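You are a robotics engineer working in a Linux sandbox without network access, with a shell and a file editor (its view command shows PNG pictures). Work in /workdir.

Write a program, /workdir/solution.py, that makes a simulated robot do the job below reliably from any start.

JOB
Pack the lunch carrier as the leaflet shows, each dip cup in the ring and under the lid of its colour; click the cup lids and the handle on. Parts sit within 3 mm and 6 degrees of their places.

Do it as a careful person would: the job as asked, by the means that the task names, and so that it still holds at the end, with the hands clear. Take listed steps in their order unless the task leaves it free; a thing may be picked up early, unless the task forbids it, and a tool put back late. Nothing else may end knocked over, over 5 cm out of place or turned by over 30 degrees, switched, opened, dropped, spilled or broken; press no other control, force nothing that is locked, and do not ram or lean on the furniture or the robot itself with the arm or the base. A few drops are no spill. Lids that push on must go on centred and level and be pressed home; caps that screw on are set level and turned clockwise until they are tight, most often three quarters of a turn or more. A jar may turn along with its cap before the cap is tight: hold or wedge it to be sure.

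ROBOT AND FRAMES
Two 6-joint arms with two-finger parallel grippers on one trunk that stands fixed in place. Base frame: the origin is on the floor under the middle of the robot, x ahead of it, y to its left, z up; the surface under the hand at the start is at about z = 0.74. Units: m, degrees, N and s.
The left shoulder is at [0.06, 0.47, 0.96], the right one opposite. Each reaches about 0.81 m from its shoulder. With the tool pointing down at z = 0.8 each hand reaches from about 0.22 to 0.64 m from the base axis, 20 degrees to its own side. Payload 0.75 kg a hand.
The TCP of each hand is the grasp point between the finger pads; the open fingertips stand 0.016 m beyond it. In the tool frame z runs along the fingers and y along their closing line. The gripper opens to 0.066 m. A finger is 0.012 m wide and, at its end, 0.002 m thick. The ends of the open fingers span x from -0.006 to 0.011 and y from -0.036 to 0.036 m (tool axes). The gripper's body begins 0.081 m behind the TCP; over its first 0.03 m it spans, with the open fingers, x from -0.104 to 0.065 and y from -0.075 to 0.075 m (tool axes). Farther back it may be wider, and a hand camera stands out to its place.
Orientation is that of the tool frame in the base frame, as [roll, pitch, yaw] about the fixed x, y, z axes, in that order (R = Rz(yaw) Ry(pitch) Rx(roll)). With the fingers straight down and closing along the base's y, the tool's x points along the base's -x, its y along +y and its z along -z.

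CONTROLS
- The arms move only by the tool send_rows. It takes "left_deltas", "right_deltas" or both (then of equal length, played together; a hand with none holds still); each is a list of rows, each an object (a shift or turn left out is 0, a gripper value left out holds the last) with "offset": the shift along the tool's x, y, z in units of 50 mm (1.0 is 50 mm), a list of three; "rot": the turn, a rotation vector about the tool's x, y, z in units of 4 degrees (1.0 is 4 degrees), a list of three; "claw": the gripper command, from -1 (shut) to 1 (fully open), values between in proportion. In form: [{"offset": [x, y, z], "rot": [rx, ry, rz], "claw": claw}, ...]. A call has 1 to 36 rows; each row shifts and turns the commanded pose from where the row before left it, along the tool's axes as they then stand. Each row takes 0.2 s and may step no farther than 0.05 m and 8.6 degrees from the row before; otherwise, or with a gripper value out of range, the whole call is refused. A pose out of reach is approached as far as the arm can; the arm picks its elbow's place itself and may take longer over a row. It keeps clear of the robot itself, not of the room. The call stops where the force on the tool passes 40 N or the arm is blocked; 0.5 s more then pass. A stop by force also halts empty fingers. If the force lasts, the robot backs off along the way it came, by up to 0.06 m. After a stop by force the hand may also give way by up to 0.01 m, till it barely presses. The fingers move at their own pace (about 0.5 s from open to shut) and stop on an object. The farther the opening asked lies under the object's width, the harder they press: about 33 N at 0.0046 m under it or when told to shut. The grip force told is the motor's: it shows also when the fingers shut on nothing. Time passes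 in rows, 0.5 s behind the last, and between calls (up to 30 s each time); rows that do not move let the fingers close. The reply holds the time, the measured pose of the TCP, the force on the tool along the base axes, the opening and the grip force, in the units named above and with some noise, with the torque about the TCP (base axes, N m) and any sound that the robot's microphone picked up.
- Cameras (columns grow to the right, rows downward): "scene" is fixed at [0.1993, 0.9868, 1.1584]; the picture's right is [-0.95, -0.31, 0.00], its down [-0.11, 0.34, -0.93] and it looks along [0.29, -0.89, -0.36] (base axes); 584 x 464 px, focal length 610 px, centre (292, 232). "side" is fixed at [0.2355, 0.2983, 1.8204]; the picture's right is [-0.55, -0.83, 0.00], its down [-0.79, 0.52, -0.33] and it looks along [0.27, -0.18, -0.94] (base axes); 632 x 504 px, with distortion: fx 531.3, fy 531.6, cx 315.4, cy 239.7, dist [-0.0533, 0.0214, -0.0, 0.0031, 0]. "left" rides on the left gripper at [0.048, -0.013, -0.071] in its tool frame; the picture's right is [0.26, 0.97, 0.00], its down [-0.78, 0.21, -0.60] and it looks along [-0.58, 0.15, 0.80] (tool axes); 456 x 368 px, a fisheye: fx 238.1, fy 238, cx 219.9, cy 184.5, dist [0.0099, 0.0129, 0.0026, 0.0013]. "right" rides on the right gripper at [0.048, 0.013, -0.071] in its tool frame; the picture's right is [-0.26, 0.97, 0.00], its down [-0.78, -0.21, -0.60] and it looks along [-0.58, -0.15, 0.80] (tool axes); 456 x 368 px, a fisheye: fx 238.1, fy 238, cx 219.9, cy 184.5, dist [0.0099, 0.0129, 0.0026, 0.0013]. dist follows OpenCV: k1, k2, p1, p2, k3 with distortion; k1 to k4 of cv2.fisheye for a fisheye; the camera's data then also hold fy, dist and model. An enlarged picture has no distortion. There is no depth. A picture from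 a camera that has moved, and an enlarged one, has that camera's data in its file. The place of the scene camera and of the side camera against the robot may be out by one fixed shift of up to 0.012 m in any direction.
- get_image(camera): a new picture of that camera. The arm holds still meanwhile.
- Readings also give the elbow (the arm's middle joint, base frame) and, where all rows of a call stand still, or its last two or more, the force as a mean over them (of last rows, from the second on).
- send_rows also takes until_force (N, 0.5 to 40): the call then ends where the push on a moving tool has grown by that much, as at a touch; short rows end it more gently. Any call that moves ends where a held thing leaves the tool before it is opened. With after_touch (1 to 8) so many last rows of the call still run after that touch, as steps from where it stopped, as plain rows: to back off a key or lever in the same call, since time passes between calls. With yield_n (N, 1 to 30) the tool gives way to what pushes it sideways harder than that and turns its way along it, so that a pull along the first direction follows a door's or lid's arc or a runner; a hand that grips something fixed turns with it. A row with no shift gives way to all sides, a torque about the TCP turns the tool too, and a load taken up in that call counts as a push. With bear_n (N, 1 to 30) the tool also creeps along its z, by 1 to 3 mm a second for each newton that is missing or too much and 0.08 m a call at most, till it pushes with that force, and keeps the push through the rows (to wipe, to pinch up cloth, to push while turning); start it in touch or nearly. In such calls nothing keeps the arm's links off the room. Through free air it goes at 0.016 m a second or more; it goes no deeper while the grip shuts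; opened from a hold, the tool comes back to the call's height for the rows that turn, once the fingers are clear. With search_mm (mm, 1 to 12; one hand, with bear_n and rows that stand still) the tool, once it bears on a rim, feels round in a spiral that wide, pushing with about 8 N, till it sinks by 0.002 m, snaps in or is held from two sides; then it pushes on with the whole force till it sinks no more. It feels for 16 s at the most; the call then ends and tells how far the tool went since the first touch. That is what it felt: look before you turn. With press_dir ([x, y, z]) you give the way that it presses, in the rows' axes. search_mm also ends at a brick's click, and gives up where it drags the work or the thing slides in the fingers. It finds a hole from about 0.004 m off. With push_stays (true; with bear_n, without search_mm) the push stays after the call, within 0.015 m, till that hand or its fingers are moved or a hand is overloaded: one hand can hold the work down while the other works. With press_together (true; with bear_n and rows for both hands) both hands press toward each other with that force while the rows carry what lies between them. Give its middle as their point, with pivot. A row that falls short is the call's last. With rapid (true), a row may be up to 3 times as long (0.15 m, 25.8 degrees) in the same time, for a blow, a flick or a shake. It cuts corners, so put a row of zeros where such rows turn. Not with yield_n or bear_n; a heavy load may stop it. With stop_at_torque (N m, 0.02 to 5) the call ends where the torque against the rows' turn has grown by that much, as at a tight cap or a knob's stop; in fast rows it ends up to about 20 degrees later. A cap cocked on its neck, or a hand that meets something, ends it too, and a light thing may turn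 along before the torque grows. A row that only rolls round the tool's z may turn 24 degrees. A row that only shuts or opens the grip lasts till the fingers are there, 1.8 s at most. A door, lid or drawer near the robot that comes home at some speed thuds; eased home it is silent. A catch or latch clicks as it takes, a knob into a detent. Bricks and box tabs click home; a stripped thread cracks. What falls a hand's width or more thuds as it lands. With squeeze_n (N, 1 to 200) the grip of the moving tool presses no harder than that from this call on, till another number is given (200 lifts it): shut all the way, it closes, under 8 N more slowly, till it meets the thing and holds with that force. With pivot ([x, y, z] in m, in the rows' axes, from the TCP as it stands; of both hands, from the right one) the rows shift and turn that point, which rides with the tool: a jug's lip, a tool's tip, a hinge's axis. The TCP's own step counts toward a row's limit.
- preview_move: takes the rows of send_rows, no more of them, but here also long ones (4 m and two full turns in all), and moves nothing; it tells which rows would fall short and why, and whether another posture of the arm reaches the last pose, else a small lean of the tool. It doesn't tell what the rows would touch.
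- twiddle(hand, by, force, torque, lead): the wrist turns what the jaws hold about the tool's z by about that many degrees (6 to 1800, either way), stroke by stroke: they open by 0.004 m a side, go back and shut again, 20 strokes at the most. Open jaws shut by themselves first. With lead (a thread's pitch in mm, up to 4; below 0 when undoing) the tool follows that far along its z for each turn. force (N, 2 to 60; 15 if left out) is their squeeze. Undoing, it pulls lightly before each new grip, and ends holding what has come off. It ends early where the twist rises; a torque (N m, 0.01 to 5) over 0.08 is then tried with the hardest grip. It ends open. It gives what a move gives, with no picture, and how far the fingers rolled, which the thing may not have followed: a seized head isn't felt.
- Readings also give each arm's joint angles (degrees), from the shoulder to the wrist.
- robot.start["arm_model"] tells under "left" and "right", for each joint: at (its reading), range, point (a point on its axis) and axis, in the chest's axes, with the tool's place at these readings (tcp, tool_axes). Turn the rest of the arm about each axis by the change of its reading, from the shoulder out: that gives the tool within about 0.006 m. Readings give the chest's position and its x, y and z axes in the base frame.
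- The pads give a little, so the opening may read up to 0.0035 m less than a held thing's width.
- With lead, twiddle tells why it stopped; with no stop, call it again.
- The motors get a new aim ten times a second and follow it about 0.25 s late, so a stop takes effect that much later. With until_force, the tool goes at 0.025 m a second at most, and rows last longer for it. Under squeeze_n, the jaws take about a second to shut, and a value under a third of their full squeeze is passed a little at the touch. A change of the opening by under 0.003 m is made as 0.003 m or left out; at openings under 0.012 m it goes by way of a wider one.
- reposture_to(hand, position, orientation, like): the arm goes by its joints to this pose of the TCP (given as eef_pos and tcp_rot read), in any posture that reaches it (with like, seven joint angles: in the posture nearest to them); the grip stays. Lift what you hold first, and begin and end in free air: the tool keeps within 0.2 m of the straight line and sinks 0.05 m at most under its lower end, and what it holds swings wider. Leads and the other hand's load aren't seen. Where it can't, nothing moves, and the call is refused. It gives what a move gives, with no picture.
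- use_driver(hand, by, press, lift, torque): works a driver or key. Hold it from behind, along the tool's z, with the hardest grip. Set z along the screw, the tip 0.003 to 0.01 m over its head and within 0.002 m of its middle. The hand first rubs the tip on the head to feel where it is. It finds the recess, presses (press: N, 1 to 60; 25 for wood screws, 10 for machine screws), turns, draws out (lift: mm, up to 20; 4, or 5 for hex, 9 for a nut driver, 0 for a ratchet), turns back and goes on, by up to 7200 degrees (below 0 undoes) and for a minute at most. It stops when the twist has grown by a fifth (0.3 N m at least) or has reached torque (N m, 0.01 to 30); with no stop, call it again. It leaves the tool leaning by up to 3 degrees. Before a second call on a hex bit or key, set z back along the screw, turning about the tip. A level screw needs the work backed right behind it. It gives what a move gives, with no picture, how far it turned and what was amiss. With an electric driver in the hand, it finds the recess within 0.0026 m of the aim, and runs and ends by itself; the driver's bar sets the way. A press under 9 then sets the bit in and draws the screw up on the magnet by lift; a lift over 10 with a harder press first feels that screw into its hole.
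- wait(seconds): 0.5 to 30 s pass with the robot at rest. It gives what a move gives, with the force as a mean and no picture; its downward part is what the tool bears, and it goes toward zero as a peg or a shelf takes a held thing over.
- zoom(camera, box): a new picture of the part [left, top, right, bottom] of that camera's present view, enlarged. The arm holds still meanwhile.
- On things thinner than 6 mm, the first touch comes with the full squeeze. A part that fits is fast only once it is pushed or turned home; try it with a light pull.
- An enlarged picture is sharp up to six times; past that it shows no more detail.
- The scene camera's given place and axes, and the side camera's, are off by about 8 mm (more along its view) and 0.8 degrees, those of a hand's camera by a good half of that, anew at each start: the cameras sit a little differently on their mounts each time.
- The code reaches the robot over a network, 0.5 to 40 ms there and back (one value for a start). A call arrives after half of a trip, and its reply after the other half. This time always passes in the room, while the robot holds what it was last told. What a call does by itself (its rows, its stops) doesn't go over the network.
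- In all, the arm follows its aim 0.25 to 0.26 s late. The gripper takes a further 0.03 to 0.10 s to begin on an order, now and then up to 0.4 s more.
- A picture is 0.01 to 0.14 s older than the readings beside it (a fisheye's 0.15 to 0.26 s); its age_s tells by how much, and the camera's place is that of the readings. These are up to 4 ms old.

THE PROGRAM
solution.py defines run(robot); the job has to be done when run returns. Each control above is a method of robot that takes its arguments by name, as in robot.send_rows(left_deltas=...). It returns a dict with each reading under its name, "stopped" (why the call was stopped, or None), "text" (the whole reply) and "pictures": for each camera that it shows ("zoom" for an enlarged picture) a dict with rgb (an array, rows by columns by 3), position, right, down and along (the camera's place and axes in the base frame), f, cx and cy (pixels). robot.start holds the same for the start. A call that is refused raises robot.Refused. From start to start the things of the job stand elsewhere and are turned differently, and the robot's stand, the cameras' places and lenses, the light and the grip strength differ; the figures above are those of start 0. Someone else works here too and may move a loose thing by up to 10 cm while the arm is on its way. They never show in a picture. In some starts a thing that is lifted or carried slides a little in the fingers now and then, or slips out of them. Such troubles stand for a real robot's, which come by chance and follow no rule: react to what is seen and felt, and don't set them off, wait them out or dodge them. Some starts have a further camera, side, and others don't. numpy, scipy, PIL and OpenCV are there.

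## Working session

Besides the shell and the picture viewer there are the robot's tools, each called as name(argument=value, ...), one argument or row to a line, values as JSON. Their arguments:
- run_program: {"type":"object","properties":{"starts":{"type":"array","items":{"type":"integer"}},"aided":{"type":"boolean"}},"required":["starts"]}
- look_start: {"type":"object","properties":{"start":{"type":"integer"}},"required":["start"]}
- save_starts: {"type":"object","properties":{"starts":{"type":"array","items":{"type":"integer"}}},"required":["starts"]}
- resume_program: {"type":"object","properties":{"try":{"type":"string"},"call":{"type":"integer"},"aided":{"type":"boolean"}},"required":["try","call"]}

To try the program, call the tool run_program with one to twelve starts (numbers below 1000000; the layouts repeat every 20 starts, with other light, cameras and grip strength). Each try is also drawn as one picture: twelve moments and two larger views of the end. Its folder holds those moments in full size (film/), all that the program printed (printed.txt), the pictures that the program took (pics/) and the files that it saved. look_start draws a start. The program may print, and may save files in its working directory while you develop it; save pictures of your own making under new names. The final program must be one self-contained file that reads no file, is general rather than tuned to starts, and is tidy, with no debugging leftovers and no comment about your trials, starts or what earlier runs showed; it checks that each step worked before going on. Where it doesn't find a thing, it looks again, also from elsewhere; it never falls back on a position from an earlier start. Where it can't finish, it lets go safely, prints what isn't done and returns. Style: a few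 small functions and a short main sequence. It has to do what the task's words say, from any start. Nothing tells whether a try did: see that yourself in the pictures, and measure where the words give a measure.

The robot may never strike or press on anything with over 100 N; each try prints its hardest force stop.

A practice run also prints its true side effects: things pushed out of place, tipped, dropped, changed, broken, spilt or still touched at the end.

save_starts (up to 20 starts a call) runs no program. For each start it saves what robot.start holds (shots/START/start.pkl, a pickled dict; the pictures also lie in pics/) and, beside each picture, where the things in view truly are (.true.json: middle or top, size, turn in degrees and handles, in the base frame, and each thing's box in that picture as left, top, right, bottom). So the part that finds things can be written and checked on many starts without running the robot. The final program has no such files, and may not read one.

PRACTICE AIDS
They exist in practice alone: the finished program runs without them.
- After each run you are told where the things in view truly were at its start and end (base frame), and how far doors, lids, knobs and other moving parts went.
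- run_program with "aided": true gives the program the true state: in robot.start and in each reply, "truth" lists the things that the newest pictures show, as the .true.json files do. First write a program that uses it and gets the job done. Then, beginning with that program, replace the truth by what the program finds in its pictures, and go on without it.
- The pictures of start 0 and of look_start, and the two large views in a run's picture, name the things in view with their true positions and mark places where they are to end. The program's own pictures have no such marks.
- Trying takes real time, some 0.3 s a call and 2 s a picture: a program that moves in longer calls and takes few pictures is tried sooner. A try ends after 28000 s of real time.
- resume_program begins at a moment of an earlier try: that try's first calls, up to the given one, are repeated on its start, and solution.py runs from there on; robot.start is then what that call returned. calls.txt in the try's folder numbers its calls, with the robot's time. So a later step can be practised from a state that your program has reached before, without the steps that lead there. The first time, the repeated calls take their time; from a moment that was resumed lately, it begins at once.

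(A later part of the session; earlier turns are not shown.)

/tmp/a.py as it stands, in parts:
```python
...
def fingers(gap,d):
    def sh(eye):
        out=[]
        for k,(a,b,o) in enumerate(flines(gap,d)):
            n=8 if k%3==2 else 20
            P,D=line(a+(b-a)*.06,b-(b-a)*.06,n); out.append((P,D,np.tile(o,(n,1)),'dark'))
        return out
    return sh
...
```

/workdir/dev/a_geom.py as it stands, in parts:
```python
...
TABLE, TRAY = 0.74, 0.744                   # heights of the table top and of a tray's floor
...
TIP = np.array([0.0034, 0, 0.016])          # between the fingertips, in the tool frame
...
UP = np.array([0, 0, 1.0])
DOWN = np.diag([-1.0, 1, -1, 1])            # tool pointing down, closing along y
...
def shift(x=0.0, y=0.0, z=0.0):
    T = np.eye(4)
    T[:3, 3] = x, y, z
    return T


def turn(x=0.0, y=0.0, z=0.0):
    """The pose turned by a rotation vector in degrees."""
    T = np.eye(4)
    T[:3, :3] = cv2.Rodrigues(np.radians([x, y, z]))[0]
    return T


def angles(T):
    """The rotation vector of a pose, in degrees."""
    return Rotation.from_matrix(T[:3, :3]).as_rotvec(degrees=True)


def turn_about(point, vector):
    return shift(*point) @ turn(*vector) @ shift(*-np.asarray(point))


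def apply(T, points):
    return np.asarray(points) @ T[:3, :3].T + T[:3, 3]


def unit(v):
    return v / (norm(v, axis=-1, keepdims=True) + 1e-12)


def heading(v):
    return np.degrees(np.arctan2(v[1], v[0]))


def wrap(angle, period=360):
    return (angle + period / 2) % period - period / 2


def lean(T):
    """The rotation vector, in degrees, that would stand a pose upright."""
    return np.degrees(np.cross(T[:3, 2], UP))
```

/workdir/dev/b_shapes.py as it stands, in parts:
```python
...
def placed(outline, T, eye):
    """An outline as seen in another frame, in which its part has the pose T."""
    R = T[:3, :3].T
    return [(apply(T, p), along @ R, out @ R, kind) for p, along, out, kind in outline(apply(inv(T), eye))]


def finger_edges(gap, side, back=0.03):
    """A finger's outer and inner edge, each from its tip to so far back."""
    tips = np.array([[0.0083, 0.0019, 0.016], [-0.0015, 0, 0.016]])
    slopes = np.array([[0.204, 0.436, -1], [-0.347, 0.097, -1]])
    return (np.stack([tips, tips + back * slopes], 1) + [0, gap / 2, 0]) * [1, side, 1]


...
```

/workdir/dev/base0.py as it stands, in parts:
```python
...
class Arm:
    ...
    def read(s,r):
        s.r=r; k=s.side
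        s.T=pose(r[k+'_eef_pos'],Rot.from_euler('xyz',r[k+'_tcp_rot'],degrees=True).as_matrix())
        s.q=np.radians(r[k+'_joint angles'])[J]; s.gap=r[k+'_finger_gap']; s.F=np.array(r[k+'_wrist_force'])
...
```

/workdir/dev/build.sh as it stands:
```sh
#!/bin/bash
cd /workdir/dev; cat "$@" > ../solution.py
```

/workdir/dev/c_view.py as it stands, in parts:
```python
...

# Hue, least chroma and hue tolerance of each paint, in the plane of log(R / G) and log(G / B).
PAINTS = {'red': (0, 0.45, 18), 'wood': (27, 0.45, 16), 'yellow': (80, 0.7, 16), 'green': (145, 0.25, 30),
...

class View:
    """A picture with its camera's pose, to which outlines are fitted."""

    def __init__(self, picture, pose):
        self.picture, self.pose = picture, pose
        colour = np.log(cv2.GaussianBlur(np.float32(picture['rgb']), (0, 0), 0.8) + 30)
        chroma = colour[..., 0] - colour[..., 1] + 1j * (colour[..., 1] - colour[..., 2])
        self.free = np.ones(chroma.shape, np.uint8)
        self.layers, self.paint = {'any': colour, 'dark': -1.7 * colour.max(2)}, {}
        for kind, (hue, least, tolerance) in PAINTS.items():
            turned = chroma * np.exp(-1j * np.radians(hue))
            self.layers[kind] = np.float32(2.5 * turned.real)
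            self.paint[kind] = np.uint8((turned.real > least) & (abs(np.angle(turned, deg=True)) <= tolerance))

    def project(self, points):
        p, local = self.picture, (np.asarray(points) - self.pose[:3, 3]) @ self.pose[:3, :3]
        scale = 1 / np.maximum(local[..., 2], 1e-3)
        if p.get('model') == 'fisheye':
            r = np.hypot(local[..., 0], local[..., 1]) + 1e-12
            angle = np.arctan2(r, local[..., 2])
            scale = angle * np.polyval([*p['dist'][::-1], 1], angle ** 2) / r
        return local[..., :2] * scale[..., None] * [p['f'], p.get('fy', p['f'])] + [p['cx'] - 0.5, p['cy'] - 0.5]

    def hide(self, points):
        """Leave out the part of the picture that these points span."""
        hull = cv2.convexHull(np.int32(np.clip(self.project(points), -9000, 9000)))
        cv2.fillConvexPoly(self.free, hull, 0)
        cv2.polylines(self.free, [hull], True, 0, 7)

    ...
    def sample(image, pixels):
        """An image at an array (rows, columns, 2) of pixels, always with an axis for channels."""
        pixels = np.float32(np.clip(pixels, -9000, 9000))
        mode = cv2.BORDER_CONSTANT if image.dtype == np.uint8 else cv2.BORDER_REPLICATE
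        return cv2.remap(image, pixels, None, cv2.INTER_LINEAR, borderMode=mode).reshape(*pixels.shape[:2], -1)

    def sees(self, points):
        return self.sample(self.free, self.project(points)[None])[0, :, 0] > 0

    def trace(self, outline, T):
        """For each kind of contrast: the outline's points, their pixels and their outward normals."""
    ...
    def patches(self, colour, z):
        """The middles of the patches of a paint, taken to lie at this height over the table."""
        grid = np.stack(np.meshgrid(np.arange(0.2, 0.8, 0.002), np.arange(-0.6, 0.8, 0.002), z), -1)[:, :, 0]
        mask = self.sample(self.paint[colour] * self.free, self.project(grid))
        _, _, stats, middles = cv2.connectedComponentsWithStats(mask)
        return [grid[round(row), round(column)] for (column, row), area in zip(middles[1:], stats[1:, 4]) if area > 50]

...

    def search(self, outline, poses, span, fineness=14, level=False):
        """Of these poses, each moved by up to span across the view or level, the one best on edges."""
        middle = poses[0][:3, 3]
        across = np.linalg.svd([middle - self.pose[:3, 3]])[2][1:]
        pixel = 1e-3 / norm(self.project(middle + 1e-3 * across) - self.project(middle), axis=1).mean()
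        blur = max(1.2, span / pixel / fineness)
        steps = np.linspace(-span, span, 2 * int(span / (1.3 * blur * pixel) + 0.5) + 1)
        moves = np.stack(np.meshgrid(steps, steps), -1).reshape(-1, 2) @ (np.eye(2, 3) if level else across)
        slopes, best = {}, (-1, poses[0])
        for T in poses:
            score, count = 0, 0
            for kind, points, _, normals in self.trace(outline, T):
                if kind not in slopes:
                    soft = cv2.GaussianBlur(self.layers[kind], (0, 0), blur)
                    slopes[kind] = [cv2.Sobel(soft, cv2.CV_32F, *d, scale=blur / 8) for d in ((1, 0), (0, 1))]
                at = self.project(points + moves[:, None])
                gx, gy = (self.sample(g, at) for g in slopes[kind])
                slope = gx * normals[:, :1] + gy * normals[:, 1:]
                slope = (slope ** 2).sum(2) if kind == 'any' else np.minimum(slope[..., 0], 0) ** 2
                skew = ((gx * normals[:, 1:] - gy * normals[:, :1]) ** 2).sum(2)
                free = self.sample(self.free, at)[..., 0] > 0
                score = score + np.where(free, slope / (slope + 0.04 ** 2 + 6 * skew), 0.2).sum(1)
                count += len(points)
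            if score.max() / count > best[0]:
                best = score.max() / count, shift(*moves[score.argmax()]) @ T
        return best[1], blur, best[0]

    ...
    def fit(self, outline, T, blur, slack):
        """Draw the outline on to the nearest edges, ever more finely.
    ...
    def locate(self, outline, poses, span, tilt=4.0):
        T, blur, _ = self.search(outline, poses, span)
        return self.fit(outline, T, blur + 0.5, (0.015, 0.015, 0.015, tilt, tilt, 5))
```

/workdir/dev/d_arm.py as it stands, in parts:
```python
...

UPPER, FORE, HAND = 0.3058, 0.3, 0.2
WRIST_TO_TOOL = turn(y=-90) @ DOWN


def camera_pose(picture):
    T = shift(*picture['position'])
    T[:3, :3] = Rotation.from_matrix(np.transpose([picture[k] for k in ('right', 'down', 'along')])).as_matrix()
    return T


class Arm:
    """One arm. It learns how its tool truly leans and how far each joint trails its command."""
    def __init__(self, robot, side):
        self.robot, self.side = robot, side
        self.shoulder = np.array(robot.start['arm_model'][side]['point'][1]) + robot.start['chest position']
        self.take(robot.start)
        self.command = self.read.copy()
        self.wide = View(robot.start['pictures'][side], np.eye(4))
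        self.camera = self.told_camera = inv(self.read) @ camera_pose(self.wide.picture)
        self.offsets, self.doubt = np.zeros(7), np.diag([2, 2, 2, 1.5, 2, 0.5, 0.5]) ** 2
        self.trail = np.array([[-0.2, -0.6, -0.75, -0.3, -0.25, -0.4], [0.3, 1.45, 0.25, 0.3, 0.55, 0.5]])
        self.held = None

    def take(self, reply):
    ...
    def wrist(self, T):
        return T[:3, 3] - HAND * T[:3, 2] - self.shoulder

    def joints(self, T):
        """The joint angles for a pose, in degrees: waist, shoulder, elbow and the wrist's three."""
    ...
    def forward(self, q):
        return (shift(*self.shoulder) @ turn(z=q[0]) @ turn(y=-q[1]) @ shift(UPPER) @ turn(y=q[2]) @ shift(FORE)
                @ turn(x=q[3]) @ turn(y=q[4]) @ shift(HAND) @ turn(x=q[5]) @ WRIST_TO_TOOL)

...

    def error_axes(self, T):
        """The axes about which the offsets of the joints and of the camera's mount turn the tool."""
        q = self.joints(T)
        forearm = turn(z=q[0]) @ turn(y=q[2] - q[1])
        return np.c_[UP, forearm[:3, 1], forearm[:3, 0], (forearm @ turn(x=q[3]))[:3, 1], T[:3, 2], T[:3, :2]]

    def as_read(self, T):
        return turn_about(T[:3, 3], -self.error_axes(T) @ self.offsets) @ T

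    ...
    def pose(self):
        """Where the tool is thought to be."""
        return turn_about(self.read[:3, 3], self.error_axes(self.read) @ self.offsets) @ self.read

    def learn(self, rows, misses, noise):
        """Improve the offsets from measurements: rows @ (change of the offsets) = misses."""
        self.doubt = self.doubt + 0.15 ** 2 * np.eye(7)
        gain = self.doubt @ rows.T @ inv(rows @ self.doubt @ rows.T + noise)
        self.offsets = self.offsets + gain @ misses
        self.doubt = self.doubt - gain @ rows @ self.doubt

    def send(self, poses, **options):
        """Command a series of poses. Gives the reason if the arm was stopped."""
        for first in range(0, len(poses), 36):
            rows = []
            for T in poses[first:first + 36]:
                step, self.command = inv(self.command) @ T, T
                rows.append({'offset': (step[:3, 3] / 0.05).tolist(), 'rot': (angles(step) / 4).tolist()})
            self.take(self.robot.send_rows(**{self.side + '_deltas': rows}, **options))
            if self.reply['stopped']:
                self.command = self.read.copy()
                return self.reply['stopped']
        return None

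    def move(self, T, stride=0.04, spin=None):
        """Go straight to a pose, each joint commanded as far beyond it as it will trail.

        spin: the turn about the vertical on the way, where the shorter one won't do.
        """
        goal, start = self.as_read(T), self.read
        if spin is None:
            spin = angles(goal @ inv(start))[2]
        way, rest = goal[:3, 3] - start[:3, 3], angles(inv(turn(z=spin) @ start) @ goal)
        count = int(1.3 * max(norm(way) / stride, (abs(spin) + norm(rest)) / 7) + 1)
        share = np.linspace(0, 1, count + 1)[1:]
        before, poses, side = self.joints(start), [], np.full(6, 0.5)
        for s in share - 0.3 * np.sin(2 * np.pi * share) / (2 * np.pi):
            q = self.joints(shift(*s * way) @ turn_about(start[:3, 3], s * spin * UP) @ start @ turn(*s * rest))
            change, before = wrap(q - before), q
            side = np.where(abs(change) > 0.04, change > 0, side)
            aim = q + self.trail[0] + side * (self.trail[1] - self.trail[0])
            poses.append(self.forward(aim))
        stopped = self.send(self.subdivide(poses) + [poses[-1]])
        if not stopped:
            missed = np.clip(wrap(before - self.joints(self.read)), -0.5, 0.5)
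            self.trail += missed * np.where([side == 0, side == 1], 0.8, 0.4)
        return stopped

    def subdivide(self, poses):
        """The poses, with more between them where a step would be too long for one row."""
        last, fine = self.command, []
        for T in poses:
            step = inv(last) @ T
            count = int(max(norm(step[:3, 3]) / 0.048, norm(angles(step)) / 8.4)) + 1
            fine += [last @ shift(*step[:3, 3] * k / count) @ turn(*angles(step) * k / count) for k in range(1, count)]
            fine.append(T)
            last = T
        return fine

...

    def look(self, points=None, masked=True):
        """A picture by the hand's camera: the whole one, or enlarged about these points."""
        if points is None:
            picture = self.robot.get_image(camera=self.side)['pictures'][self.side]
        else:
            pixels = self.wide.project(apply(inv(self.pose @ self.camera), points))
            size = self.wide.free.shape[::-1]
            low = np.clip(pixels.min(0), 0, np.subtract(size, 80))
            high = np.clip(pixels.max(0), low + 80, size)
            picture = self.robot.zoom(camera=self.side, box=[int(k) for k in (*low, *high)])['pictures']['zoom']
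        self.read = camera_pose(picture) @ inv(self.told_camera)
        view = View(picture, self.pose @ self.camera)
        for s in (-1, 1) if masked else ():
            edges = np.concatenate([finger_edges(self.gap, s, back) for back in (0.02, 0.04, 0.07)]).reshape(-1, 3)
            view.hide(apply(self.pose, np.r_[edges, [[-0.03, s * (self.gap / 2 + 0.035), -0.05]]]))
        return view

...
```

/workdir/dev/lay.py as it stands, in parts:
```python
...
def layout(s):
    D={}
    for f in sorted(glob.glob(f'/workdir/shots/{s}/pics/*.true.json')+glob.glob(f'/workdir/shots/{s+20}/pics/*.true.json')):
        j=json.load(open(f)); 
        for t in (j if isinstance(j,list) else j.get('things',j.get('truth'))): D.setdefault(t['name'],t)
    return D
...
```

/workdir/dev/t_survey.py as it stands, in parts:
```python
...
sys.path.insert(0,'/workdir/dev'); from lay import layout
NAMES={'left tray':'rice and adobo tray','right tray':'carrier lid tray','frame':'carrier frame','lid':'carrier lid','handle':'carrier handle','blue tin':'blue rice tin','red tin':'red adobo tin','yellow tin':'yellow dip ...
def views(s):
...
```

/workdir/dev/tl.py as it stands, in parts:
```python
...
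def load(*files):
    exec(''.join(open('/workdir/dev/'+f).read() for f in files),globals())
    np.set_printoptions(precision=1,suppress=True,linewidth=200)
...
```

```bash
cd /workdir; python - <<'E'
s=open('dev/c_view.py').read()
a=s.index("# Hue, least"); b=s.index("class View")
s=s[:a]+'''# Hue, its tolerance, and the chroma of a clear patch, in the plane of log(R / G) and log(G / B).
PAINTS = {'red': (3, 15, 0.45), 'wood': (27, 16, 0.45), 'yellow': (76, 17, 0.68), 'green': (140, 40, 0.12),
          'blue': (240, 30, 0.3), 'pale': (235, 180, 0)}


'''+s[b:]
a=s.index("        self.layers, self.paint"); b=s.index("    def project")
s=s[:a]+'''        self.layers, self.paint = {'any': colour, 'dark': -1.7 * colour.max(2)}, {}
        for kind, (hue, tolerance, _) in PAINTS.items():
            turned = chroma * np.exp(-1j * np.radians(hue))
            self.layers[kind] = np.float32(2.5 * turned.real)
            self.paint[kind] = np.float32(abs(turned) * (abs(np.angle(turned, deg=True)) <= tolerance))

'''+s[b:]
a=s.index("        mask = self.sample(self.paint"); b=s.index("    def search")
s=s[:a]+'''        mask = self.sample(self.free * (self.paint[colour] > PAINTS[colour][2]), self.project(grid))
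        _, _, stats, middles = cv2.connectedComponentsWithStats(mask)
        return [grid[round(row), round(column)] for (column, row), area in zip(middles[1:], stats[1:, 4]) if area > 25]

    def painted(self, outline, T, colour):
        """The share of the outline's edges of this colour that have its hue just inside."""
        for kind, points, pixels, normals in self.trace(outline, T):
            if kind == colour:
                inside = np.hypot(*(self.project(points + 0.003 * UP) - pixels).T)[:, None].clip(2, 6)
                return np.mean(self.sample(self.paint[kind], (pixels - inside * normals)[None]) > 0.06)
        return 0

'''+s[b:]
open('dev/c_view.py','w').write(s)

s=open('dev/d_arm.py').read()
a=s.index("    def learn("); b=s.index("    def send(")
s=s[:a]+'''    def learn(self, T, covariance, square=False):
        """Improve the offsets from a thing seen at T that stands upright, or also square to the robot.

        Gives the pose of the thing, corrected.
        """
        axes, n = self.error_axes(self.read), 3 if square else 2
        misses = (lean(T) - heading(T[:, 0]) * UP)[:n]
        noise = np.degrees(1) ** 2 * covariance[3:3 + n, 3:3 + n] + 0.3 ** 2 * np.eye(n)
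        self.doubt = self.doubt + 0.15 ** 2 * np.eye(7)
        gain = self.doubt @ axes[:n].T @ inv(axes[:n] @ self.doubt @ axes[:n].T + noise)
        self.offsets = self.offsets + gain @ misses
        self.doubt = self.doubt - gain @ axes[:n] @ self.doubt
        return turn_about(self.read[:3, 3], axes @ gain @ misses) @ T

'''+s[b:]
a=s.index("    def move("); b=s.index("    def subdivide(")
s=s[:a]+'''    def path(self, goal, spin, stride):
        """The joint angles along the straight way to a pose, turning about the vertical by spin."""
        start = self.read
        way, rest = goal[:3, 3] - start[:3, 3], angles(inv(turn(z=spin) @ start) @ goal)
        share = np.linspace(0, 1, int(1.3 * max(norm(way) / stride, (abs(spin) + norm(rest)) / 7)) + 2)
        poses = [shift(*s * way) @ turn_about(start[:3, 3], s * spin * UP) @ start @ turn(*s * rest)
                 for s in share - 0.3 * np.sin(2 * np.pi * share) / (2 * np.pi)]
        return np.array([self.joints(self.drawn_in(T, 0.6)) for T in poses])

    def move(self, T, stride=0.04):
        """Go straight to a pose, each joint commanded as far beyond it as it will trail."""
        goal = self.as_read(T)
        spin = wrap(2 * heading(Rotation.from_matrix((goal @ inv(self.read))[:3, :3]).as_quat()[:1:-1]))
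        path = min((self.path(goal, s, stride) for s in (spin, spin - np.copysign(360, spin))),
                   key=lambda q: abs(np.diff(q, axis=0)).max(0).sum() * 9 + len(q))
        poses, side = [], np.full(6, 0.5)
        for q, change in zip(path[1:], np.diff(path, axis=0)):
            side = np.where(abs(change) > 0.04, change > 0, side)
            poses.append(self.forward(q + self.trail[0] + side * (self.trail[1] - self.trail[0])))
        stopped = self.send(self.subdivide(poses) + [poses[-1]])
        if not stopped:
            missed = np.clip(wrap(path[-1] - self.joints(self.read)), -0.5, 0.5)
            self.trail += missed * np.where([side == 0, side == 1], 0.7, 0.35)
        return stopped

    def travel(self, T):
        """Go up, across at a height that clears everything, and down to a pose."""
        for end in self.pose, T:
            if end[2, 3] < CRUISE - 0.02:
                self.move(self.drawn_in(shift(z=CRUISE - end[2, 3]) @ end, 0.585))
        self.move(T)

'''+s[b:]
s=s.replace('''    def error_axes(self''','''    def drawn_in(self, T, stretch):
        """The pose, moved towards the shoulder as far as needed to keep it within this stretch."""
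        w = self.wrist(T)
        excess = max(0, norm(w[:2]) - np.sqrt(stretch ** 2 - w[2] ** 2))
        return shift(*-excess * unit(w[:2])) @ T

    def error_axes(self''')
s=s.replace("UPPER, FORE, HAND = 0.3058, 0.3, 0.2\n","UPPER, FORE, HAND = 0.3058, 0.3, 0.2\nCRUISE = 1.02\n")
a=s.index("    def look("); 
s=s[:a]+'''    def look(self, points=None, margin=0.0):
        """A picture by the hand's camera: the whole one, or enlarged about these points."""
        if points is None:
            picture = self.robot.get_image(camera=self.side)['pictures'][self.side]
        else:
            local = apply(inv(self.pose @ self.camera), points)
            pixels, size = self.wide.project(local), self.wide.free.shape[::-1]
            border = margin * self.wide.picture['f'] / norm(local, axis=1).mean()
            low = np.clip(pixels.min(0) - border, 0, np.subtract(size, 60))
            high = np.clip(pixels.max(0) + border, low + 60, size)
            picture = self.robot.zoom(camera=self.side, box=[int(k) for k in (*low, *high)])['pictures']['zoom']
        self.read = camera_pose(picture) @ inv(self.told_camera)
        view = View(picture, self.pose @ self.camera)
        self.hide_fingers(view)
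        return view

    def hide_fingers(self, view):
        for s in -1, 1:
            edges = np.concatenate([finger_edges(self.gap, s, back) for back in (0.02, 0.04, 0.07)]).reshape(-1, 3)
            view.hide(apply(self.pose, np.r_[edges, [[-0.03, s * (self.gap / 2 + 0.035), -0.05]]]))

    def find_fingers(self):
        """Correct the camera's place on the hand by where it sees the open fingers."""
        view = self.look(apply(self.pose, [[0.02, -0.06, -0.014], [-0.03, 0.06, -0.014], [0.025, 0, 0.016]]))
        view.pose, view.free[:] = self.told_camera, 1
        towards = unit(TIP - self.told_camera[:3, 3])
        guesses = [shift(*d * towards) for d in np.arange(-0.016, 0.017, 0.002)]
        T, blur, _ = view.search(fingers_outline, guesses, 0.012)
        T, quality, _ = view.fit(fingers_outline, T, blur, (0.01, 0.01, 0.01, 0.3, 0.3, 0.3))
        if quality > self.finger_fit:
            self.finger_fit, self.camera = quality, inv(T) @ self.told_camera
'''
s=s.replace("        self.held = None\n","        self.held, self.finger_fit = None, 0.7\n")
open('dev/d_arm.py','w').write(s)
E
cat > dev/e_world.py <<'E'


# ---------------------------------------------------------------- finding the parts

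# height: of the part's coloured middle; key: a round piece of its outline, for a quick search
Part = namedtuple('Part', 'outline colour height key', defaults=(None, 0, None))
COLOURS = 'red', 'yellow', 'green'
PARTS = {
    'left tray': Part(tray_outline),
    'right tray': Part(tray_outline),
    'frame': Part(frame_outline, key=disc_outline),
    'lid': Part(lid_outline, 'blue', 0.01),
    **{c + ' tin': Part(partial(tin_outline, c), c, 0.025, rim_outline) for c in ('blue', 'red', 'yellow')},
    'handle': Part(handle_outline, 'wood', 0.053),
    **{c + ' cup': Part(partial(cup_outline, c), c, 0.014) for c in COLOURS},
    **{c + ' cap': Part(partial(cap_outline, c), c, 0.006) for c in COLOURS},
}
LYING = shift(z=0.0095) @ turn(x=90) @ shift(z=-0.053)          # the handle on its side
LOOKOUTS = {'left': [(0.34, 0.26), (0.46, 0.3), (0.56, 0.36), (0.36, 0.08), (0.34, 0.52), (0.48, 0.56), (0.48, 0.16)],
            'right': [(0.34, -0.1), (0.46, -0.15), (0.55, -0.25), (0.32, -0.3), (0.44, -0.36), (0.28, 0.02)]}


def outline_points(outline, T, eye=UP * 9):
    return np.concatenate([piece[0] for piece in placed(outline, T, eye)])


def guesses(view, name):
    """The poses at which a part may lie in a wide picture, the likeliest first."""
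    part, found = PARTS[name], []
    floor = TRAY if part.colour else TABLE
    if part.colour and not part.key:
        rests = [np.eye(4), LYING, turn(z=180) @ LYING] if name == 'handle' else [np.eye(4)]
        for rest in rests:
            for x, y, _ in view.patches(part.colour, floor + apply(rest, part.height * UP)[2]):
                yaws = np.arange(-90, 90, 6) if name == 'handle' else [0]
                poses = [shift(x, y, floor) @ turn(z=a) @ rest for a in yaws]
                found.append(view.search(part.outline, poses, 0.016 if len(yaws) == 1 else 0.008, level=True))
    else:
        spots = np.array([(x, y, floor) for x in np.arange(0.28, 0.7, 0.1) for y in np.arange(-0.4, 0.7, 0.1)])
        for spot in spots[view.sees(spots)]:
            T, blur, score = view.search(part.key or part.outline, [shift(*spot)], 0.06, 25 if part.key else 10, True)
            if score > 0.3:
                poses = [T @ turn(z=a) for a in (np.arange(-90, 90, 5) if part.key else np.arange(-8, 9, 2))]
                found.append(view.search(part.outline, poses, 0.003 if part.key else 0.02, 4, True))
    distinct = []
    for T, _, score in sorted(found, key=lambda f: -f[2]):
        if score > 0.3 and all(norm(T[:2, 3] - other[:2, 3]) > 0.02 for other in distinct):
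            distinct.append(T)
    return distinct


def examine(arm, name, T, span):
    """Look closely at a part expected within span of T. Gives its pose, or None."""
    part = PARTS[name]
    view = arm.look(outline_points(part.outline, T), span + 0.004)
    T, quality, covariance = view.locate(part.outline, [T], span)
    shown = view.sees(outline_points(part.outline, T, view.pose[:3, 3])).mean()
    paint = view.painted(part.outline, T, part.colour) if part.colour else 1
    return T, quality, covariance, shown, paint, view


class Bench:
    """The two arms, and where the parts were last seen."""

    def __init__(self, robot):
        self.left, self.right = self.arms = Arm(robot, 'left'), Arm(robot, 'right')
        self.places = {}

    def scan(self, arm, names):
        """Look for these parts from where the arm is."""
        if arm.finger_fit < 0.8:
            arm.find_fingers()
        for name in names:
            if 'tray' in name and not name.startswith(arm.side):
                continue
            for guess in guesses(arm.look(), name)[:3]:
                if 'tray' in name and (guess[1, 3] > 0.1) != (arm is self.left):
                    continue
                T, quality, covariance, shown, paint, view = examine(arm, name, guess, 0.006)
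                height = T[2, 3] - guess[2, 3]
                ok = quality > 0.6 and shown > 0.6 and paint > 0.5 and abs(height) < 0.02
                log(arm, name, guess, T, quality, covariance, shown, paint, view, ok)
                if ok:
                    if PARTS[name].key or 'tray' in name:
                        T = arm.learn(T, covariance, 'tray' in name)
                    self.places[name] = T
                    break

    def survey(self):
        for arm in self.arms:
            arm.travel(shift(0.3, np.copysign(0.35, arm.shoulder[1]), 1.05) @ DOWN)
        for arm in self.arms:
            for x, y in LOOKOUTS[arm.side]:
                arm.move(shift(x, y, 1.05) @ DOWN)
                self.scan(arm, list(PARTS))
            arm.move(shift(0.3, np.copysign(0.35, arm.shoulder[1]), 1.05) @ DOWN)
E
sed -i 's/        for name in names:\n            if .tray/XX/' dev/e_world.py
python - <<'E'
s=open('/workdir/dev/e_world.py').read()
s=s.replace("""            arm.find_fingers()
        for name in names:""","""            arm.find_fingers()
        wide = arm.look()
        for name in names:""").replace("guesses(arm.look(), name)[:3]","guesses(wide, name)[:2]")
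s=s.replace("""                if ok:
""","""                if ok:
                    wide.pose = None
""").replace("""                    wide.pose = None
""","").replace("""                    self.places[name] = T
""","""                    self.places[name] = T
                    wide.pose = arm.pose @ arm.camera
""")
open('/workdir/dev/e_world.py','w').write(s)
E
cat > dev/e5.py <<'E'
import pickle,time
LOG=[]
def log(arm,name,guess,T,q,cov,shown,paint,view,ok):
    LOG.append(dict(side=arm.side,name=name,guess=guess,T=T,q=q,cov=cov,shown=shown,paint=paint,pic=view.picture,pose=view.pose,free=np.packbits(view.free),ok=ok,off=arm.offsets,read=arm.read))
def run(robot):
    np.set_printoptions(precision=1,suppress=True,linewidth=200)
    b=Bench(robot); b.survey()
    pickle.dump(LOG,open('data.pkl','wb'))
    print(len(LOG),[n for n in PARTS if n not in b.places],time.process_time())
    for a in b.arms: print(a.finger_fit,a.offsets)
E
dev/build.sh a_geom.py b_shapes.py c_view.py d_arm.py e_world.py e5.py; python -c "import solution"
```

```text
(no output)
```

run_program(
  starts=[13,14,2,18],
)

```text
start 13: the program ran to its end; ended at 171 s after 219 calls; force stops 0; side effects: none; picture: runs/009_start13/film.png
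truly, at the start (base frame, m): carrier frame middle [0.437, 0.11, 0.824], turned 0.0 degrees; blue rice tin middle [0.4, 0.48, 0.769], turned -90.0 degrees; red adobo tin middle [0.56, 0.48, 0.769], turned -90.0 degrees; yellow dip tin middle [0.4, -0.095, 0.769], turned -90.0 degrees; red dip cup middle [0.615, 0.295, 0.757], turned -10.0 degrees; yellow dip cup middle [0.359, 0.303, 0.757], turned -171.0 degrees; green dip cup middle [0.435, 0.25, 0.754], turned -4.0 degrees; carrier lid middle [0.56, -0.09, 0.759], turned -90.0 degrees; red cup lid middle [0.441, 0.353, 0.749], turned 17.0 degrees; yellow cup lid middle [0.545, -0.238, 0.749], turned -90.0 degrees; green cup lid middle [0.622, -0.224, 0.749], turned 51.0 degrees; carrier handle middle [0.362, -0.225, 0.755], turned 180.0 degrees; carrier lid tray middle [0.48, -0.14, 0.748], turned -90.0 degrees
truly, at the end (base frame, m): carrier frame middle [0.437, 0.11, 0.824], turned 0.0 degrees; blue rice tin middle [0.4, 0.48, 0.769], turned -90.0 degrees; red adobo tin middle [0.56, 0.48, 0.769], turned -90.0 degrees; yellow dip tin middle [0.4, -0.095, 0.769], turned -90.0 degrees; red dip cup middle [0.615, 0.295, 0.757], turned -10.0 degrees; yellow dip cup middle [0.359, 0.303, 0.757], turned -171.0 degrees; green dip cup middle [0.435, 0.25, 0.754], turned -4.0 degrees; carrier lid middle [0.56, -0.09, 0.759], turned -90.0 degrees; red cup lid middle [0.441, 0.353, 0.749], turned 17.0 degrees; yellow cup lid middle [0.545, -0.238, 0.749], turned -90.0 degrees; green cup lid middle [0.622, -0.224, 0.749], turned 51.0 degrees; carrier handle middle [0.362, -0.225, 0.755], turned 180.0 degrees; rice and adobo tray middle [0.48, 0.43, 0.746], turned -90.0 degrees; carrier lid tray middle [0.48, -0.14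, 0.748], turned -90.0 degrees
187 [] 130.952431405
0.8504300921979351 [-0.4 -1.2  1.2 -0.7  0.5 -0.1  0.3]
0.8605414102087741 [-1.1 -1.1  3.3 -1.4  2.1 -1.1 -0.1]

start 14: the program ran to its end; ended at 186 s after 221 calls; force stops 0; side effects: none; picture: runs/009_start14/film.png
truly, at the start (base frame, m): carrier frame middle [0.512, 0.129, 0.824], turned 17.0 degrees; blue rice tin middle [0.361, 0.509, 0.769], turned 69.0 degrees; red adobo tin middle [0.561, 0.469, 0.769], turned -179.0 degrees; yellow dip tin middle [0.4, -0.095, 0.769], turned -90.0 degrees; red dip cup middle [0.593, 0.365, 0.757], turned 12.0 degrees; yellow dip cup middle [0.332, 0.329, 0.757], turned -64.0 degrees; green dip cup middle [0.493, 0.34, 0.757], turned -90.0 degrees; carrier lid middle [0.56, -0.09, 0.759], turned -90.0 degrees; red cup lid middle [0.412, 0.365, 0.749], turned -82.0 degrees; yellow cup lid middle [0.563, -0.261, 0.749], turned 111.0 degrees; green cup lid middle [0.618, -0.231, 0.749], turned -168.0 degrees; carrier handle middle [0.403, -0.219, 0.753], turned -170.0 degrees; carrier lid tray middle [0.48, -0.14, 0.748], turned -90.0 degrees; rice and adobo tray middle [0.458, 0.436, 0.746], turned -90.0 degrees; lunch carrier leaflet middle [0.772, 0.151, 0.873], turned -93.0 degrees
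truly, at the end (base frame, m): carrier frame middle [0.512, 0.129, 0.824], turned 17.0 degrees; blue rice tin middle [0.361, 0.509, 0.769], turned 69.0 degrees; red adobo tin middle [0.561, 0.469, 0.769], turned -179.0 degrees; yellow dip tin middle [0.4, -0.095, 0.769], turned -90.0 degrees; red dip cup middle [0.593, 0.365, 0.757], turned 12.0 degrees; yellow dip cup middle [0.332, 0.329, 0.757], turned -64.0 degrees; green dip cup middle [0.493, 0.34, 0.757], turned -90.0 degrees; carrier lid middle [0.56, -0.09, 0.759], turned -90.0 degrees; red cup lid middle [0.412, 0.365, 0.749], turned -82.0 degrees; yellow cup lid middle [0.563, -0.261, 0.749], turned 111.0 degrees; green cup lid middle [0.618, -0.231, 0.749], turned -168.0 degrees; carrier handle middle [0.403, -0.219, 0.753], turned -170.0 degrees; rice and adobo tray middle [0.458, 0.436, 0.746], turned -90.0 degrees; carrier lid tray middle [0.48, -0.14, 0.748], turned -90.0 degrees
187 [] 136.807655832
0.835415672346548 [ 0.  -1.3 -1.8 -0.7 -0.1  0.6  0.4]
0.842836279236954 [ 1.4  0.3 -2.4  0.2 -1.2  0.4  0.2]

start 2: the program ran to its end; ended at 184 s after 223 calls; force stops 0; side effects: none; picture: runs/009_start2/film.png
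truly, at the start (base frame, m): carrier frame middle [0.455, 0.142, 0.824], turned -116.0 degrees; blue rice tin middle [0.427, 0.517, 0.769], turned 166.0 degrees; red adobo tin middle [0.61, 0.48, 0.769], turned -90.0 degrees; yellow dip tin middle [0.45, -0.095, 0.769], turned -90.0 degrees; red dip cup middle [0.725, 0.448, 0.754], turned 37.0 degrees; yellow dip cup middle [0.396, 0.341, 0.757], turned -180.0 degrees; green dip cup middle [0.565, 0.335, 0.757], turned -90.0 degrees; carrier lid middle [0.61, -0.09, 0.759], turned -90.0 degrees; red cup lid middle [0.496, 0.319, 0.749], turned -111.0 degrees; yellow cup lid middle [0.595, -0.238, 0.749], turned -90.0 degrees; green cup lid middle [0.65, -0.26, 0.749], turned 97.0 degrees; carrier handle middle [0.475, -0.24, 0.775], turned 0.0 degrees; carrier lid tray middle [0.53, -0.14, 0.748], turned -90.0 degrees
truly, at the end (base frame, m): carrier frame middle [0.455, 0.142, 0.824], turned -116.0 degrees; blue rice tin middle [0.427, 0.517, 0.769], turned 166.0 degrees; red adobo tin middle [0.61, 0.48, 0.769], turned -90.0 degrees; yellow dip tin middle [0.45, -0.095, 0.769], turned -90.0 degrees; red dip cup middle [0.725, 0.448, 0.754], turned 37.0 degrees; yellow dip cup middle [0.396, 0.341, 0.757], turned -180.0 degrees; green dip cup middle [0.565, 0.335, 0.757], turned -90.0 degrees; carrier lid middle [0.61, -0.09, 0.759], turned -90.0 degrees; red cup lid middle [0.496, 0.319, 0.749], turned -111.0 degrees; yellow cup lid middle [0.595, -0.238, 0.749], turned -90.0 degrees; green cup lid middle [0.65, -0.26, 0.749], turned 97.0 degrees; carrier handle middle [0.475, -0.24, 0.775], turned 0.0 degrees; rice and adobo tray middle [0.53, 0.43, 0.746], turned -90.0 degrees; carrier lid tray middle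 [0.53, -0.14, 0.748], turned -90.0 degrees
191 [] 141.974897557
0.842428305632379 [-2.2  2.1 -0.1  1.2  2.4  0.2  0.2]
0.8593173682447697 [-1.4 -0.2  0.2 -0.1  1.5 -0.2  0.1]

start 18: the program ran to its end; ended at 174 s after 214 calls; force stops 0; side effects: none; picture: runs/009_start18/film.png
truly, at the start (base frame, m): carrier frame middle [0.371, 0.036, 0.824], turned 81.0 degrees; blue rice tin middle [0.35, 0.38, 0.769], turned -90.0 degrees; red adobo tin middle [0.51, 0.38, 0.769], turned -90.0 degrees; yellow dip tin middle [0.35, -0.195, 0.769], turned -90.0 degrees; red dip cup middle [0.569, 0.221, 0.757], turned 5.0 degrees; yellow dip cup middle [0.33, 0.235, 0.757], turned -90.0 degrees; green dip cup middle [0.465, 0.235, 0.757], turned -90.0 degrees; carrier lid middle [0.5, -0.184, 0.759], turned 80.0 degrees; red cup lid middle [0.397, 0.235, 0.749], turned -90.0 degrees; yellow cup lid middle [0.526, -0.424, 0.745], turned 98.0 degrees; green cup lid middle [0.555, -0.315, 0.749], turned -90.0 degrees; carrier handle middle [0.325, -0.359, 0.773], turned -136.0 degrees; carrier lid tray middle [0.43, -0.24, 0.748], turned -90.0 degrees; rice and adobo tray middle [0.43, 0.33, 0.746], turned -90.0 degrees; lunch carrier leaflet middle [0.714, 0.055, 0.873], turned -91.0 degrees
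truly, at the end (base frame, m): carrier frame middle [0.371, 0.036, 0.824], turned 81.0 degrees; blue rice tin middle [0.35, 0.38, 0.769], turned -90.0 degrees; red adobo tin middle [0.51, 0.38, 0.769], turned -90.0 degrees; yellow dip tin middle [0.35, -0.195, 0.769], turned -90.0 degrees; red dip cup middle [0.569, 0.221, 0.757], turned 5.0 degrees; yellow dip cup middle [0.33, 0.235, 0.757], turned -90.0 degrees; green dip cup middle [0.465, 0.235, 0.757], turned -90.0 degrees; carrier lid middle [0.5, -0.184, 0.759], turned 80.0 degrees; red cup lid middle [0.397, 0.235, 0.749], turned -90.0 degrees; yellow cup lid middle [0.526, -0.424, 0.745], turned 98.0 degrees; green cup lid middle [0.555, -0.315, 0.749], turned -90.0 degrees; carrier handle middle [0.325, -0.359, 0.773], turned -136.0 degrees; rice and adobo tray middle [0.43, 0.33, 0.746], turned -90.0 degrees; carrier lid tray middle [0.43, -0.24, 0.748], turned -90.0 degrees
181 ['handle'] 131.058868176
0.8468671933756754 [-2.3  1.4 -2.6  0.8  2.6  0.2 -0. ]
0.8619977413281771 [-0.4  0.1 -3.3 -0.3 -0.4  0.3 -0.1]
```

```bash
cd /workdir; cat > dev/t_log.py <<'E'
exec(open('/workdir/dev/tl.py').read()); load('a_geom.py','b_shapes.py','c_view.py','d_arm.py','e_world.py')
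sys.path.insert(0,'/workdir/dev'); from lay import layout
NAMES={'left tray':'rice and adobo tray','right tray':'carrier lid tray','frame':'carrier frame','lid':'carrier lid','handle':'carrier handle','blue tin':'blue rice tin','red tin':'red adobo tin','yellow tin':'yellow dip tin',**{c+' cup':c+' dip cup' for c in COLOURS},**{c+' cap':c+' cup lid' for c in COLOURS}}
def logs(run):
    for d in sorted(glob.glob(f'/workdir/runs/{run}_start*')):
        s=int(d.split('start')[1]); tr=layout(s%20)
        for i,l in enumerate(pickle.load(open(d+'/data.pkl','rb'))):
            t=tr.get(NAMES[l['name']]); l['s']=s; l['i']=i
            c=apply(l['T'],UP*(.031 if l['name']=='handle' else 0))
            l['e']=(c[:2]-t['centre'][:2])*1e3 if t else np.zeros(2)
            l['dz']=(l['T'][2,3]-l['guess'][2,3])*1e3
            yield l
def view_of(l):
    v=View(l['pic'],l['pose']); v.free=np.unpackbits(l['free'])[:v.free.size].reshape(v.free.shape); return v
if __name__=='__main__':
    L=list(logs(sys.argv[1]))
    for n in PARTS:
        print(n)
        for s in dict.fromkeys(l['s'] for l in L):
            c=[l for l in L if l['s']==s and l['name']==n]
            t=[l for l in c if norm(l['e'])<30 and l['shown']>.6]; f=[l for l in c if norm(l['e'])>=30 and l['shown']>.6 and l['q']>.5 and l['paint']>.3]
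            print(f'  {s:2d}',*['%d/%d/%+d/e%d'%(l['q']*100,l['paint']*100,l['dz'],norm(l['e'])) for l in t[:6]],'  FALSE' if f else '',*['#%d:%d/%d/%+d/e%d'%(l['i'],l['q']*100,l['paint']*100,l['dz'],norm(l['e'])) for l in f[:4]])
E
python dev/t_log.py 009
```

```text
left tray
  13 76/100/-4/e16 79/100/+0/e2 81/100/+0/e1 67/100/+3/e2 75/100/+0/e3 74/100/+0/e3 
  14 58/100/-1/e20 70/100/-1/e2 70/100/-1/e1 69/100/+0/e1 72/100/+0/e3 79/100/+0/e0 
  18 76/100/+4/e15 84/100/-1/e5 78/100/-3/e11 83/100/+0/e4 83/100/+0/e3 81/100/-1/e8 
   2 68/100/+2/e0 70/100/-1/e0 69/100/+0/e0 67/100/-3/e0 69/100/+1/e0 77/100/+0/e0 
right tray
  13 82/100/-1/e11 75/100/-4/e10   FALSE #103:68/100/+0/e38 #144:61/100/+12/e37 #158:50/100/+0/e38
  14 79/100/-3/e13 82/100/+1/e0 83/100/+0/e1 76/100/+0/e2 55/100/-2/e8 54/100/+3/e21 
  18 79/100/-8/e20 61/100/-2/e3 83/100/+1/e1 79/100/+0/e4 75/100/+4/e2   FALSE #157:51/100/-1/e76
   2 75/100/+0/e4 81/100/+1/e2 82/100/+0/e3 70/100/+0/e4 78/100/+1/e2 67/100/+3/e4 
frame
  13 74/100/+0/e5 77/100/+0/e2 77/100/+1/e5 75/100/+1/e2 78/100/+0/e6 77/100/+0/e11 
  14 76/100/-7/e20 77/100/-1/e2 59/100/+2/e3 52/100/-14/e9 76/100/+0/e0 76/100/+0/e1 
  18 54/100/+5/e1 79/100/-1/e10 76/100/+1/e4 81/100/+2/e4 39/100/+3/e2 76/100/+3/e3 
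   2 80/100/-1/e13 76/100/+0/e7 78/100/+0/e15 73/100/+0/e1 78/100/+2/e3 75/100/+0/e11 
lid
  13 66/100/+0/e4 76/99/+0/e3 73/89/-8/e12 75/87/+0/e8 77/100/+2/e4 75/75/+1/e6 
  14 63/100/-2/e7 76/97/+0/e1 73/88/+0/e4 73/88/+1/e1 78/100/+0/e2 72/93/+0/e1 
  18 62/79/-2/e6 72/97/-1/e9 78/100/-1/e8 75/98/+1/e4 78/100/+2/e1 80/100/+3/e1 
   2 66/100/+0/e6 73/79/+0/e10 68/90/+0/e3 75/86/+0/e3 75/100/+0/e2 70/50/-2/e0 
blue tin
  13 75/47/+0/e3 69/16/+1/e1 76/57/+0/e3 73/30/+0/e1 77/42/+0/e2 
  14 76/42/-1/e3 72/38/+1/e3 75/72/-3/e1 72/0/+0/e1 73/50/-2/e1 
  18 72/6/-1/e4 69/3/-1/e4 76/50/-1/e10 67/28/+0/e4 73/41/+0/e8 75/73/+2/e4 
   2 56/73/-1/e11 72/47/+0/e7 71/36/+0/e5 61/75/-2/e15 75/34/+1/e2 72/0/+1/e3 
red tin
  13 65/69/+0/e2 67/50/+0/e1 69/86/+0/e1 70/50/+0/e1 70/60/+0/e3 
  14 66/77/+0/e5 69/68/+0/e1 68/60/-1/e2 71/58/+0/e1 55/78/-2/e2   FALSE #65:73/33/+0/e204
  18 67/73/-1/e4 71/40/-1/e5 73/0/+0/e4 67/58/+0/e3 68/58/-1/e8 
   2 66/78/+0/e7 72/52/+0/e5 69/89/+0/e2 55/63/+0/e2 
yellow tin
  13 75/86/-1/e4 74/72/+0/e5 74/40/-4/e13 72/44/+5/e7 74/61/-2/e13 
  14 74/81/-1/e4 76/72/-1/e4 74/60/+0/e5 73/0/+1/e1 73/69/+0/e3 73/65/+0/e0 
  18 76/86/-1/e9 74/78/+0/e4 66/75/+0/e1 72/68/+0/e4 71/86/+1/e2 
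   2 77/80/-1/e13 76/89/+0/e10 73/85/+0/e3 75/0/+0/e3 70/67/-1/e2 55/81/+0/e2 
handle
  13 59/66/-2/e3 57/86/-5/e13 60/80/+3/e10 31/59/-35/e23 
  14 62/53/-1/e3 56/56/-2/e2 
  18 66/17/+3/e4 41/16/+37/e19 40/15/+42/e24 40/15/+47/e22 56/10/+0/e3 37/9/+36/e24 
   2 62/55/+3/e9 60/57/+4/e0 54/40/+0/e3 49/50/+41/e23 52/46/+6/e5 57/44/+0/e2 
red cup
  13 77/96/-5/e6 81/94/-1/e2 80/100/+0/e0 62/52/-7/e12 78/100/-9/e7 75/95/-4/e6 
  14 84/100/-7/e9 84/100/-5/e5 84/100/-3/e2 85/100/-4/e3 78/79/-7/e7   FALSE #30:57/100/+23/e178
  18 79/100/-7/e7 83/87/-4/e6 85/100/-3/e6 82/100/-8/e7 84/100/-6/e6 85/100/-4/e7   FALSE #29:51/100/+23/e169
   2 72/64/-15/e8 81/56/-12/e6 85/59/-7/e5 54/56/-10/e5 74/57/-9/e4   FALSE #42:55/100/+22/e261
yellow cup
  13 84/100/-1/e2 75/100/-4/e8 82/100/-5/e5 81/100/-5/e6 85/100/-27/e8 82/100/-11/e13 
  14 85/96/-4/e4 75/100/-9/e7 85/100/-5/e0 80/100/-8/e4 84/100/-18/e20 82/100/-8/e8 
  18 85/100/-5/e7 79/100/-8/e1 82/100/-15/e8 76/100/-2/e0 
   2 85/100/-4/e9 85/100/-3/e6 77/100/-7/e7 85/100/-3/e0 83/100/-4/e8 83/100/-10/e9   FALSE #147:54/100/+18/e612
green cup
  13 81/69/-8/e4 85/67/-7/e7 84/68/-12/e9 83/61/-12/e8 72/45/-21/e6 76/42/-18/e6   FALSE #168:51/40/-9/e893
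  14 85/100/-6/e7 83/100/-4/e4 85/71/-10/e11 83/70/-7/e3 83/97/-5/e3 84/100/-6/e5 
  18 85/100/-6/e6 85/100/-7/e6 85/90/-8/e3 84/84/-7/e5 84/100/-4/e6 69/62/-10/e3 
   2 85/98/-7/e8 85/100/-3/e6 85/94/-5/e2 85/100/-4/e7 72/68/-10/e13 84/73/-13/e12   FALSE #161:67/88/-2/e951
red cap
  13 64/100/-10/e8 51/100/-11/e4 76/100/-9/e13 68/100/-10/e7 68/100/-10/e6 66/100/-9/e9   FALSE #31:52/98/-32/e208
  14 63/100/-12/e8 53/100/-13/e6 78/100/-11/e11 63/100/-10/e3 70/100/-9/e4 68/100/-11/e6   FALSE #36:55/100/-36/e209 #46:51/100/-40/e193 #87:63/100/-38/e209 #169:66/87/-3/e423
  18 54/100/-10/e6 55/100/-11/e6 66/100/-12/e5 72/100/-10/e4 56/100/-15/e4 78/100/-12/e4   FALSE #81:62/100/-36/e203 #131:62/100/-34/e195
   2 65/100/-11/e8 48/100/-11/e7 56/100/-9/e5 73/82/-11/e6 67/100/-10/e4 61/100/-11/e6   FALSE #75:50/82/-42/e314
yellow cap
  13 71/91/-11/e9 70/100/-10/e8 67/100/-21/e18 59/100/-12/e13 54/91/-6/e5 64/100/-7/e4   FALSE #32:57/95/-25/e578 #121:65/100/-45/e609
  14 71/100/-14/e13 68/100/-12/e11 69/100/-12/e9 62/100/-11/e5 52/100/-12/e3 67/100/-10/e7   FALSE #15:62/100/-37/e645 #107:51/100/-36/e663 #185:66/100/-39/e671
  18 72/100/-14/e9 65/100/-14/e5 73/100/-13/e4 64/100/-12/e3   FALSE #58:52/100/-40/e700 #70:58/100/-38/e650 #116:65/100/-40/e727 #179:62/100/-35/e710
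   2 72/100/-11/e22 70/100/-12/e14 63/100/-12/e9 53/100/-10/e1 61/97/-13/e11 71/100/-15/e19   FALSE #31:72/100/-42/e613 #60:50/100/-38/e632 #106:57/100/-37/e629 #188:67/100/-39/e649
green cap
  13 65/98/-12/e11 65/85/-24/e19 61/81/-13/e15 56/70/-11/e8 68/91/-14/e29   FALSE #17:52/87/-39/e506
  14 69/100/-13/e17 68/100/-14/e15 65/97/-13/e12 62/91/-13/e8 54/77/-12/e5 70/98/-12/e11   FALSE #17:51/100/-38/e596 #39:60/100/-35/e593 #77:53/62/-13/e572
  18 70/100/-14/e24 60/98/-14/e9 44/78/-8/e2 67/97/-12/e7 59/77/-11/e7   FALSE #71:62/88/-39/e515 #101:61/100/-38/e561 #117:63/97/+10/e241
   2 68/100/-13/e18 64/98/-14/e12 56/74/-14/e4 67/100/-16/e14 74/71/-14/e7 70/98/-15/e20   FALSE #15:50/100/-37/e597 #33:55/100/-37/e596 #62:58/91/+9/e256 #91:50/100/-35/e569
```

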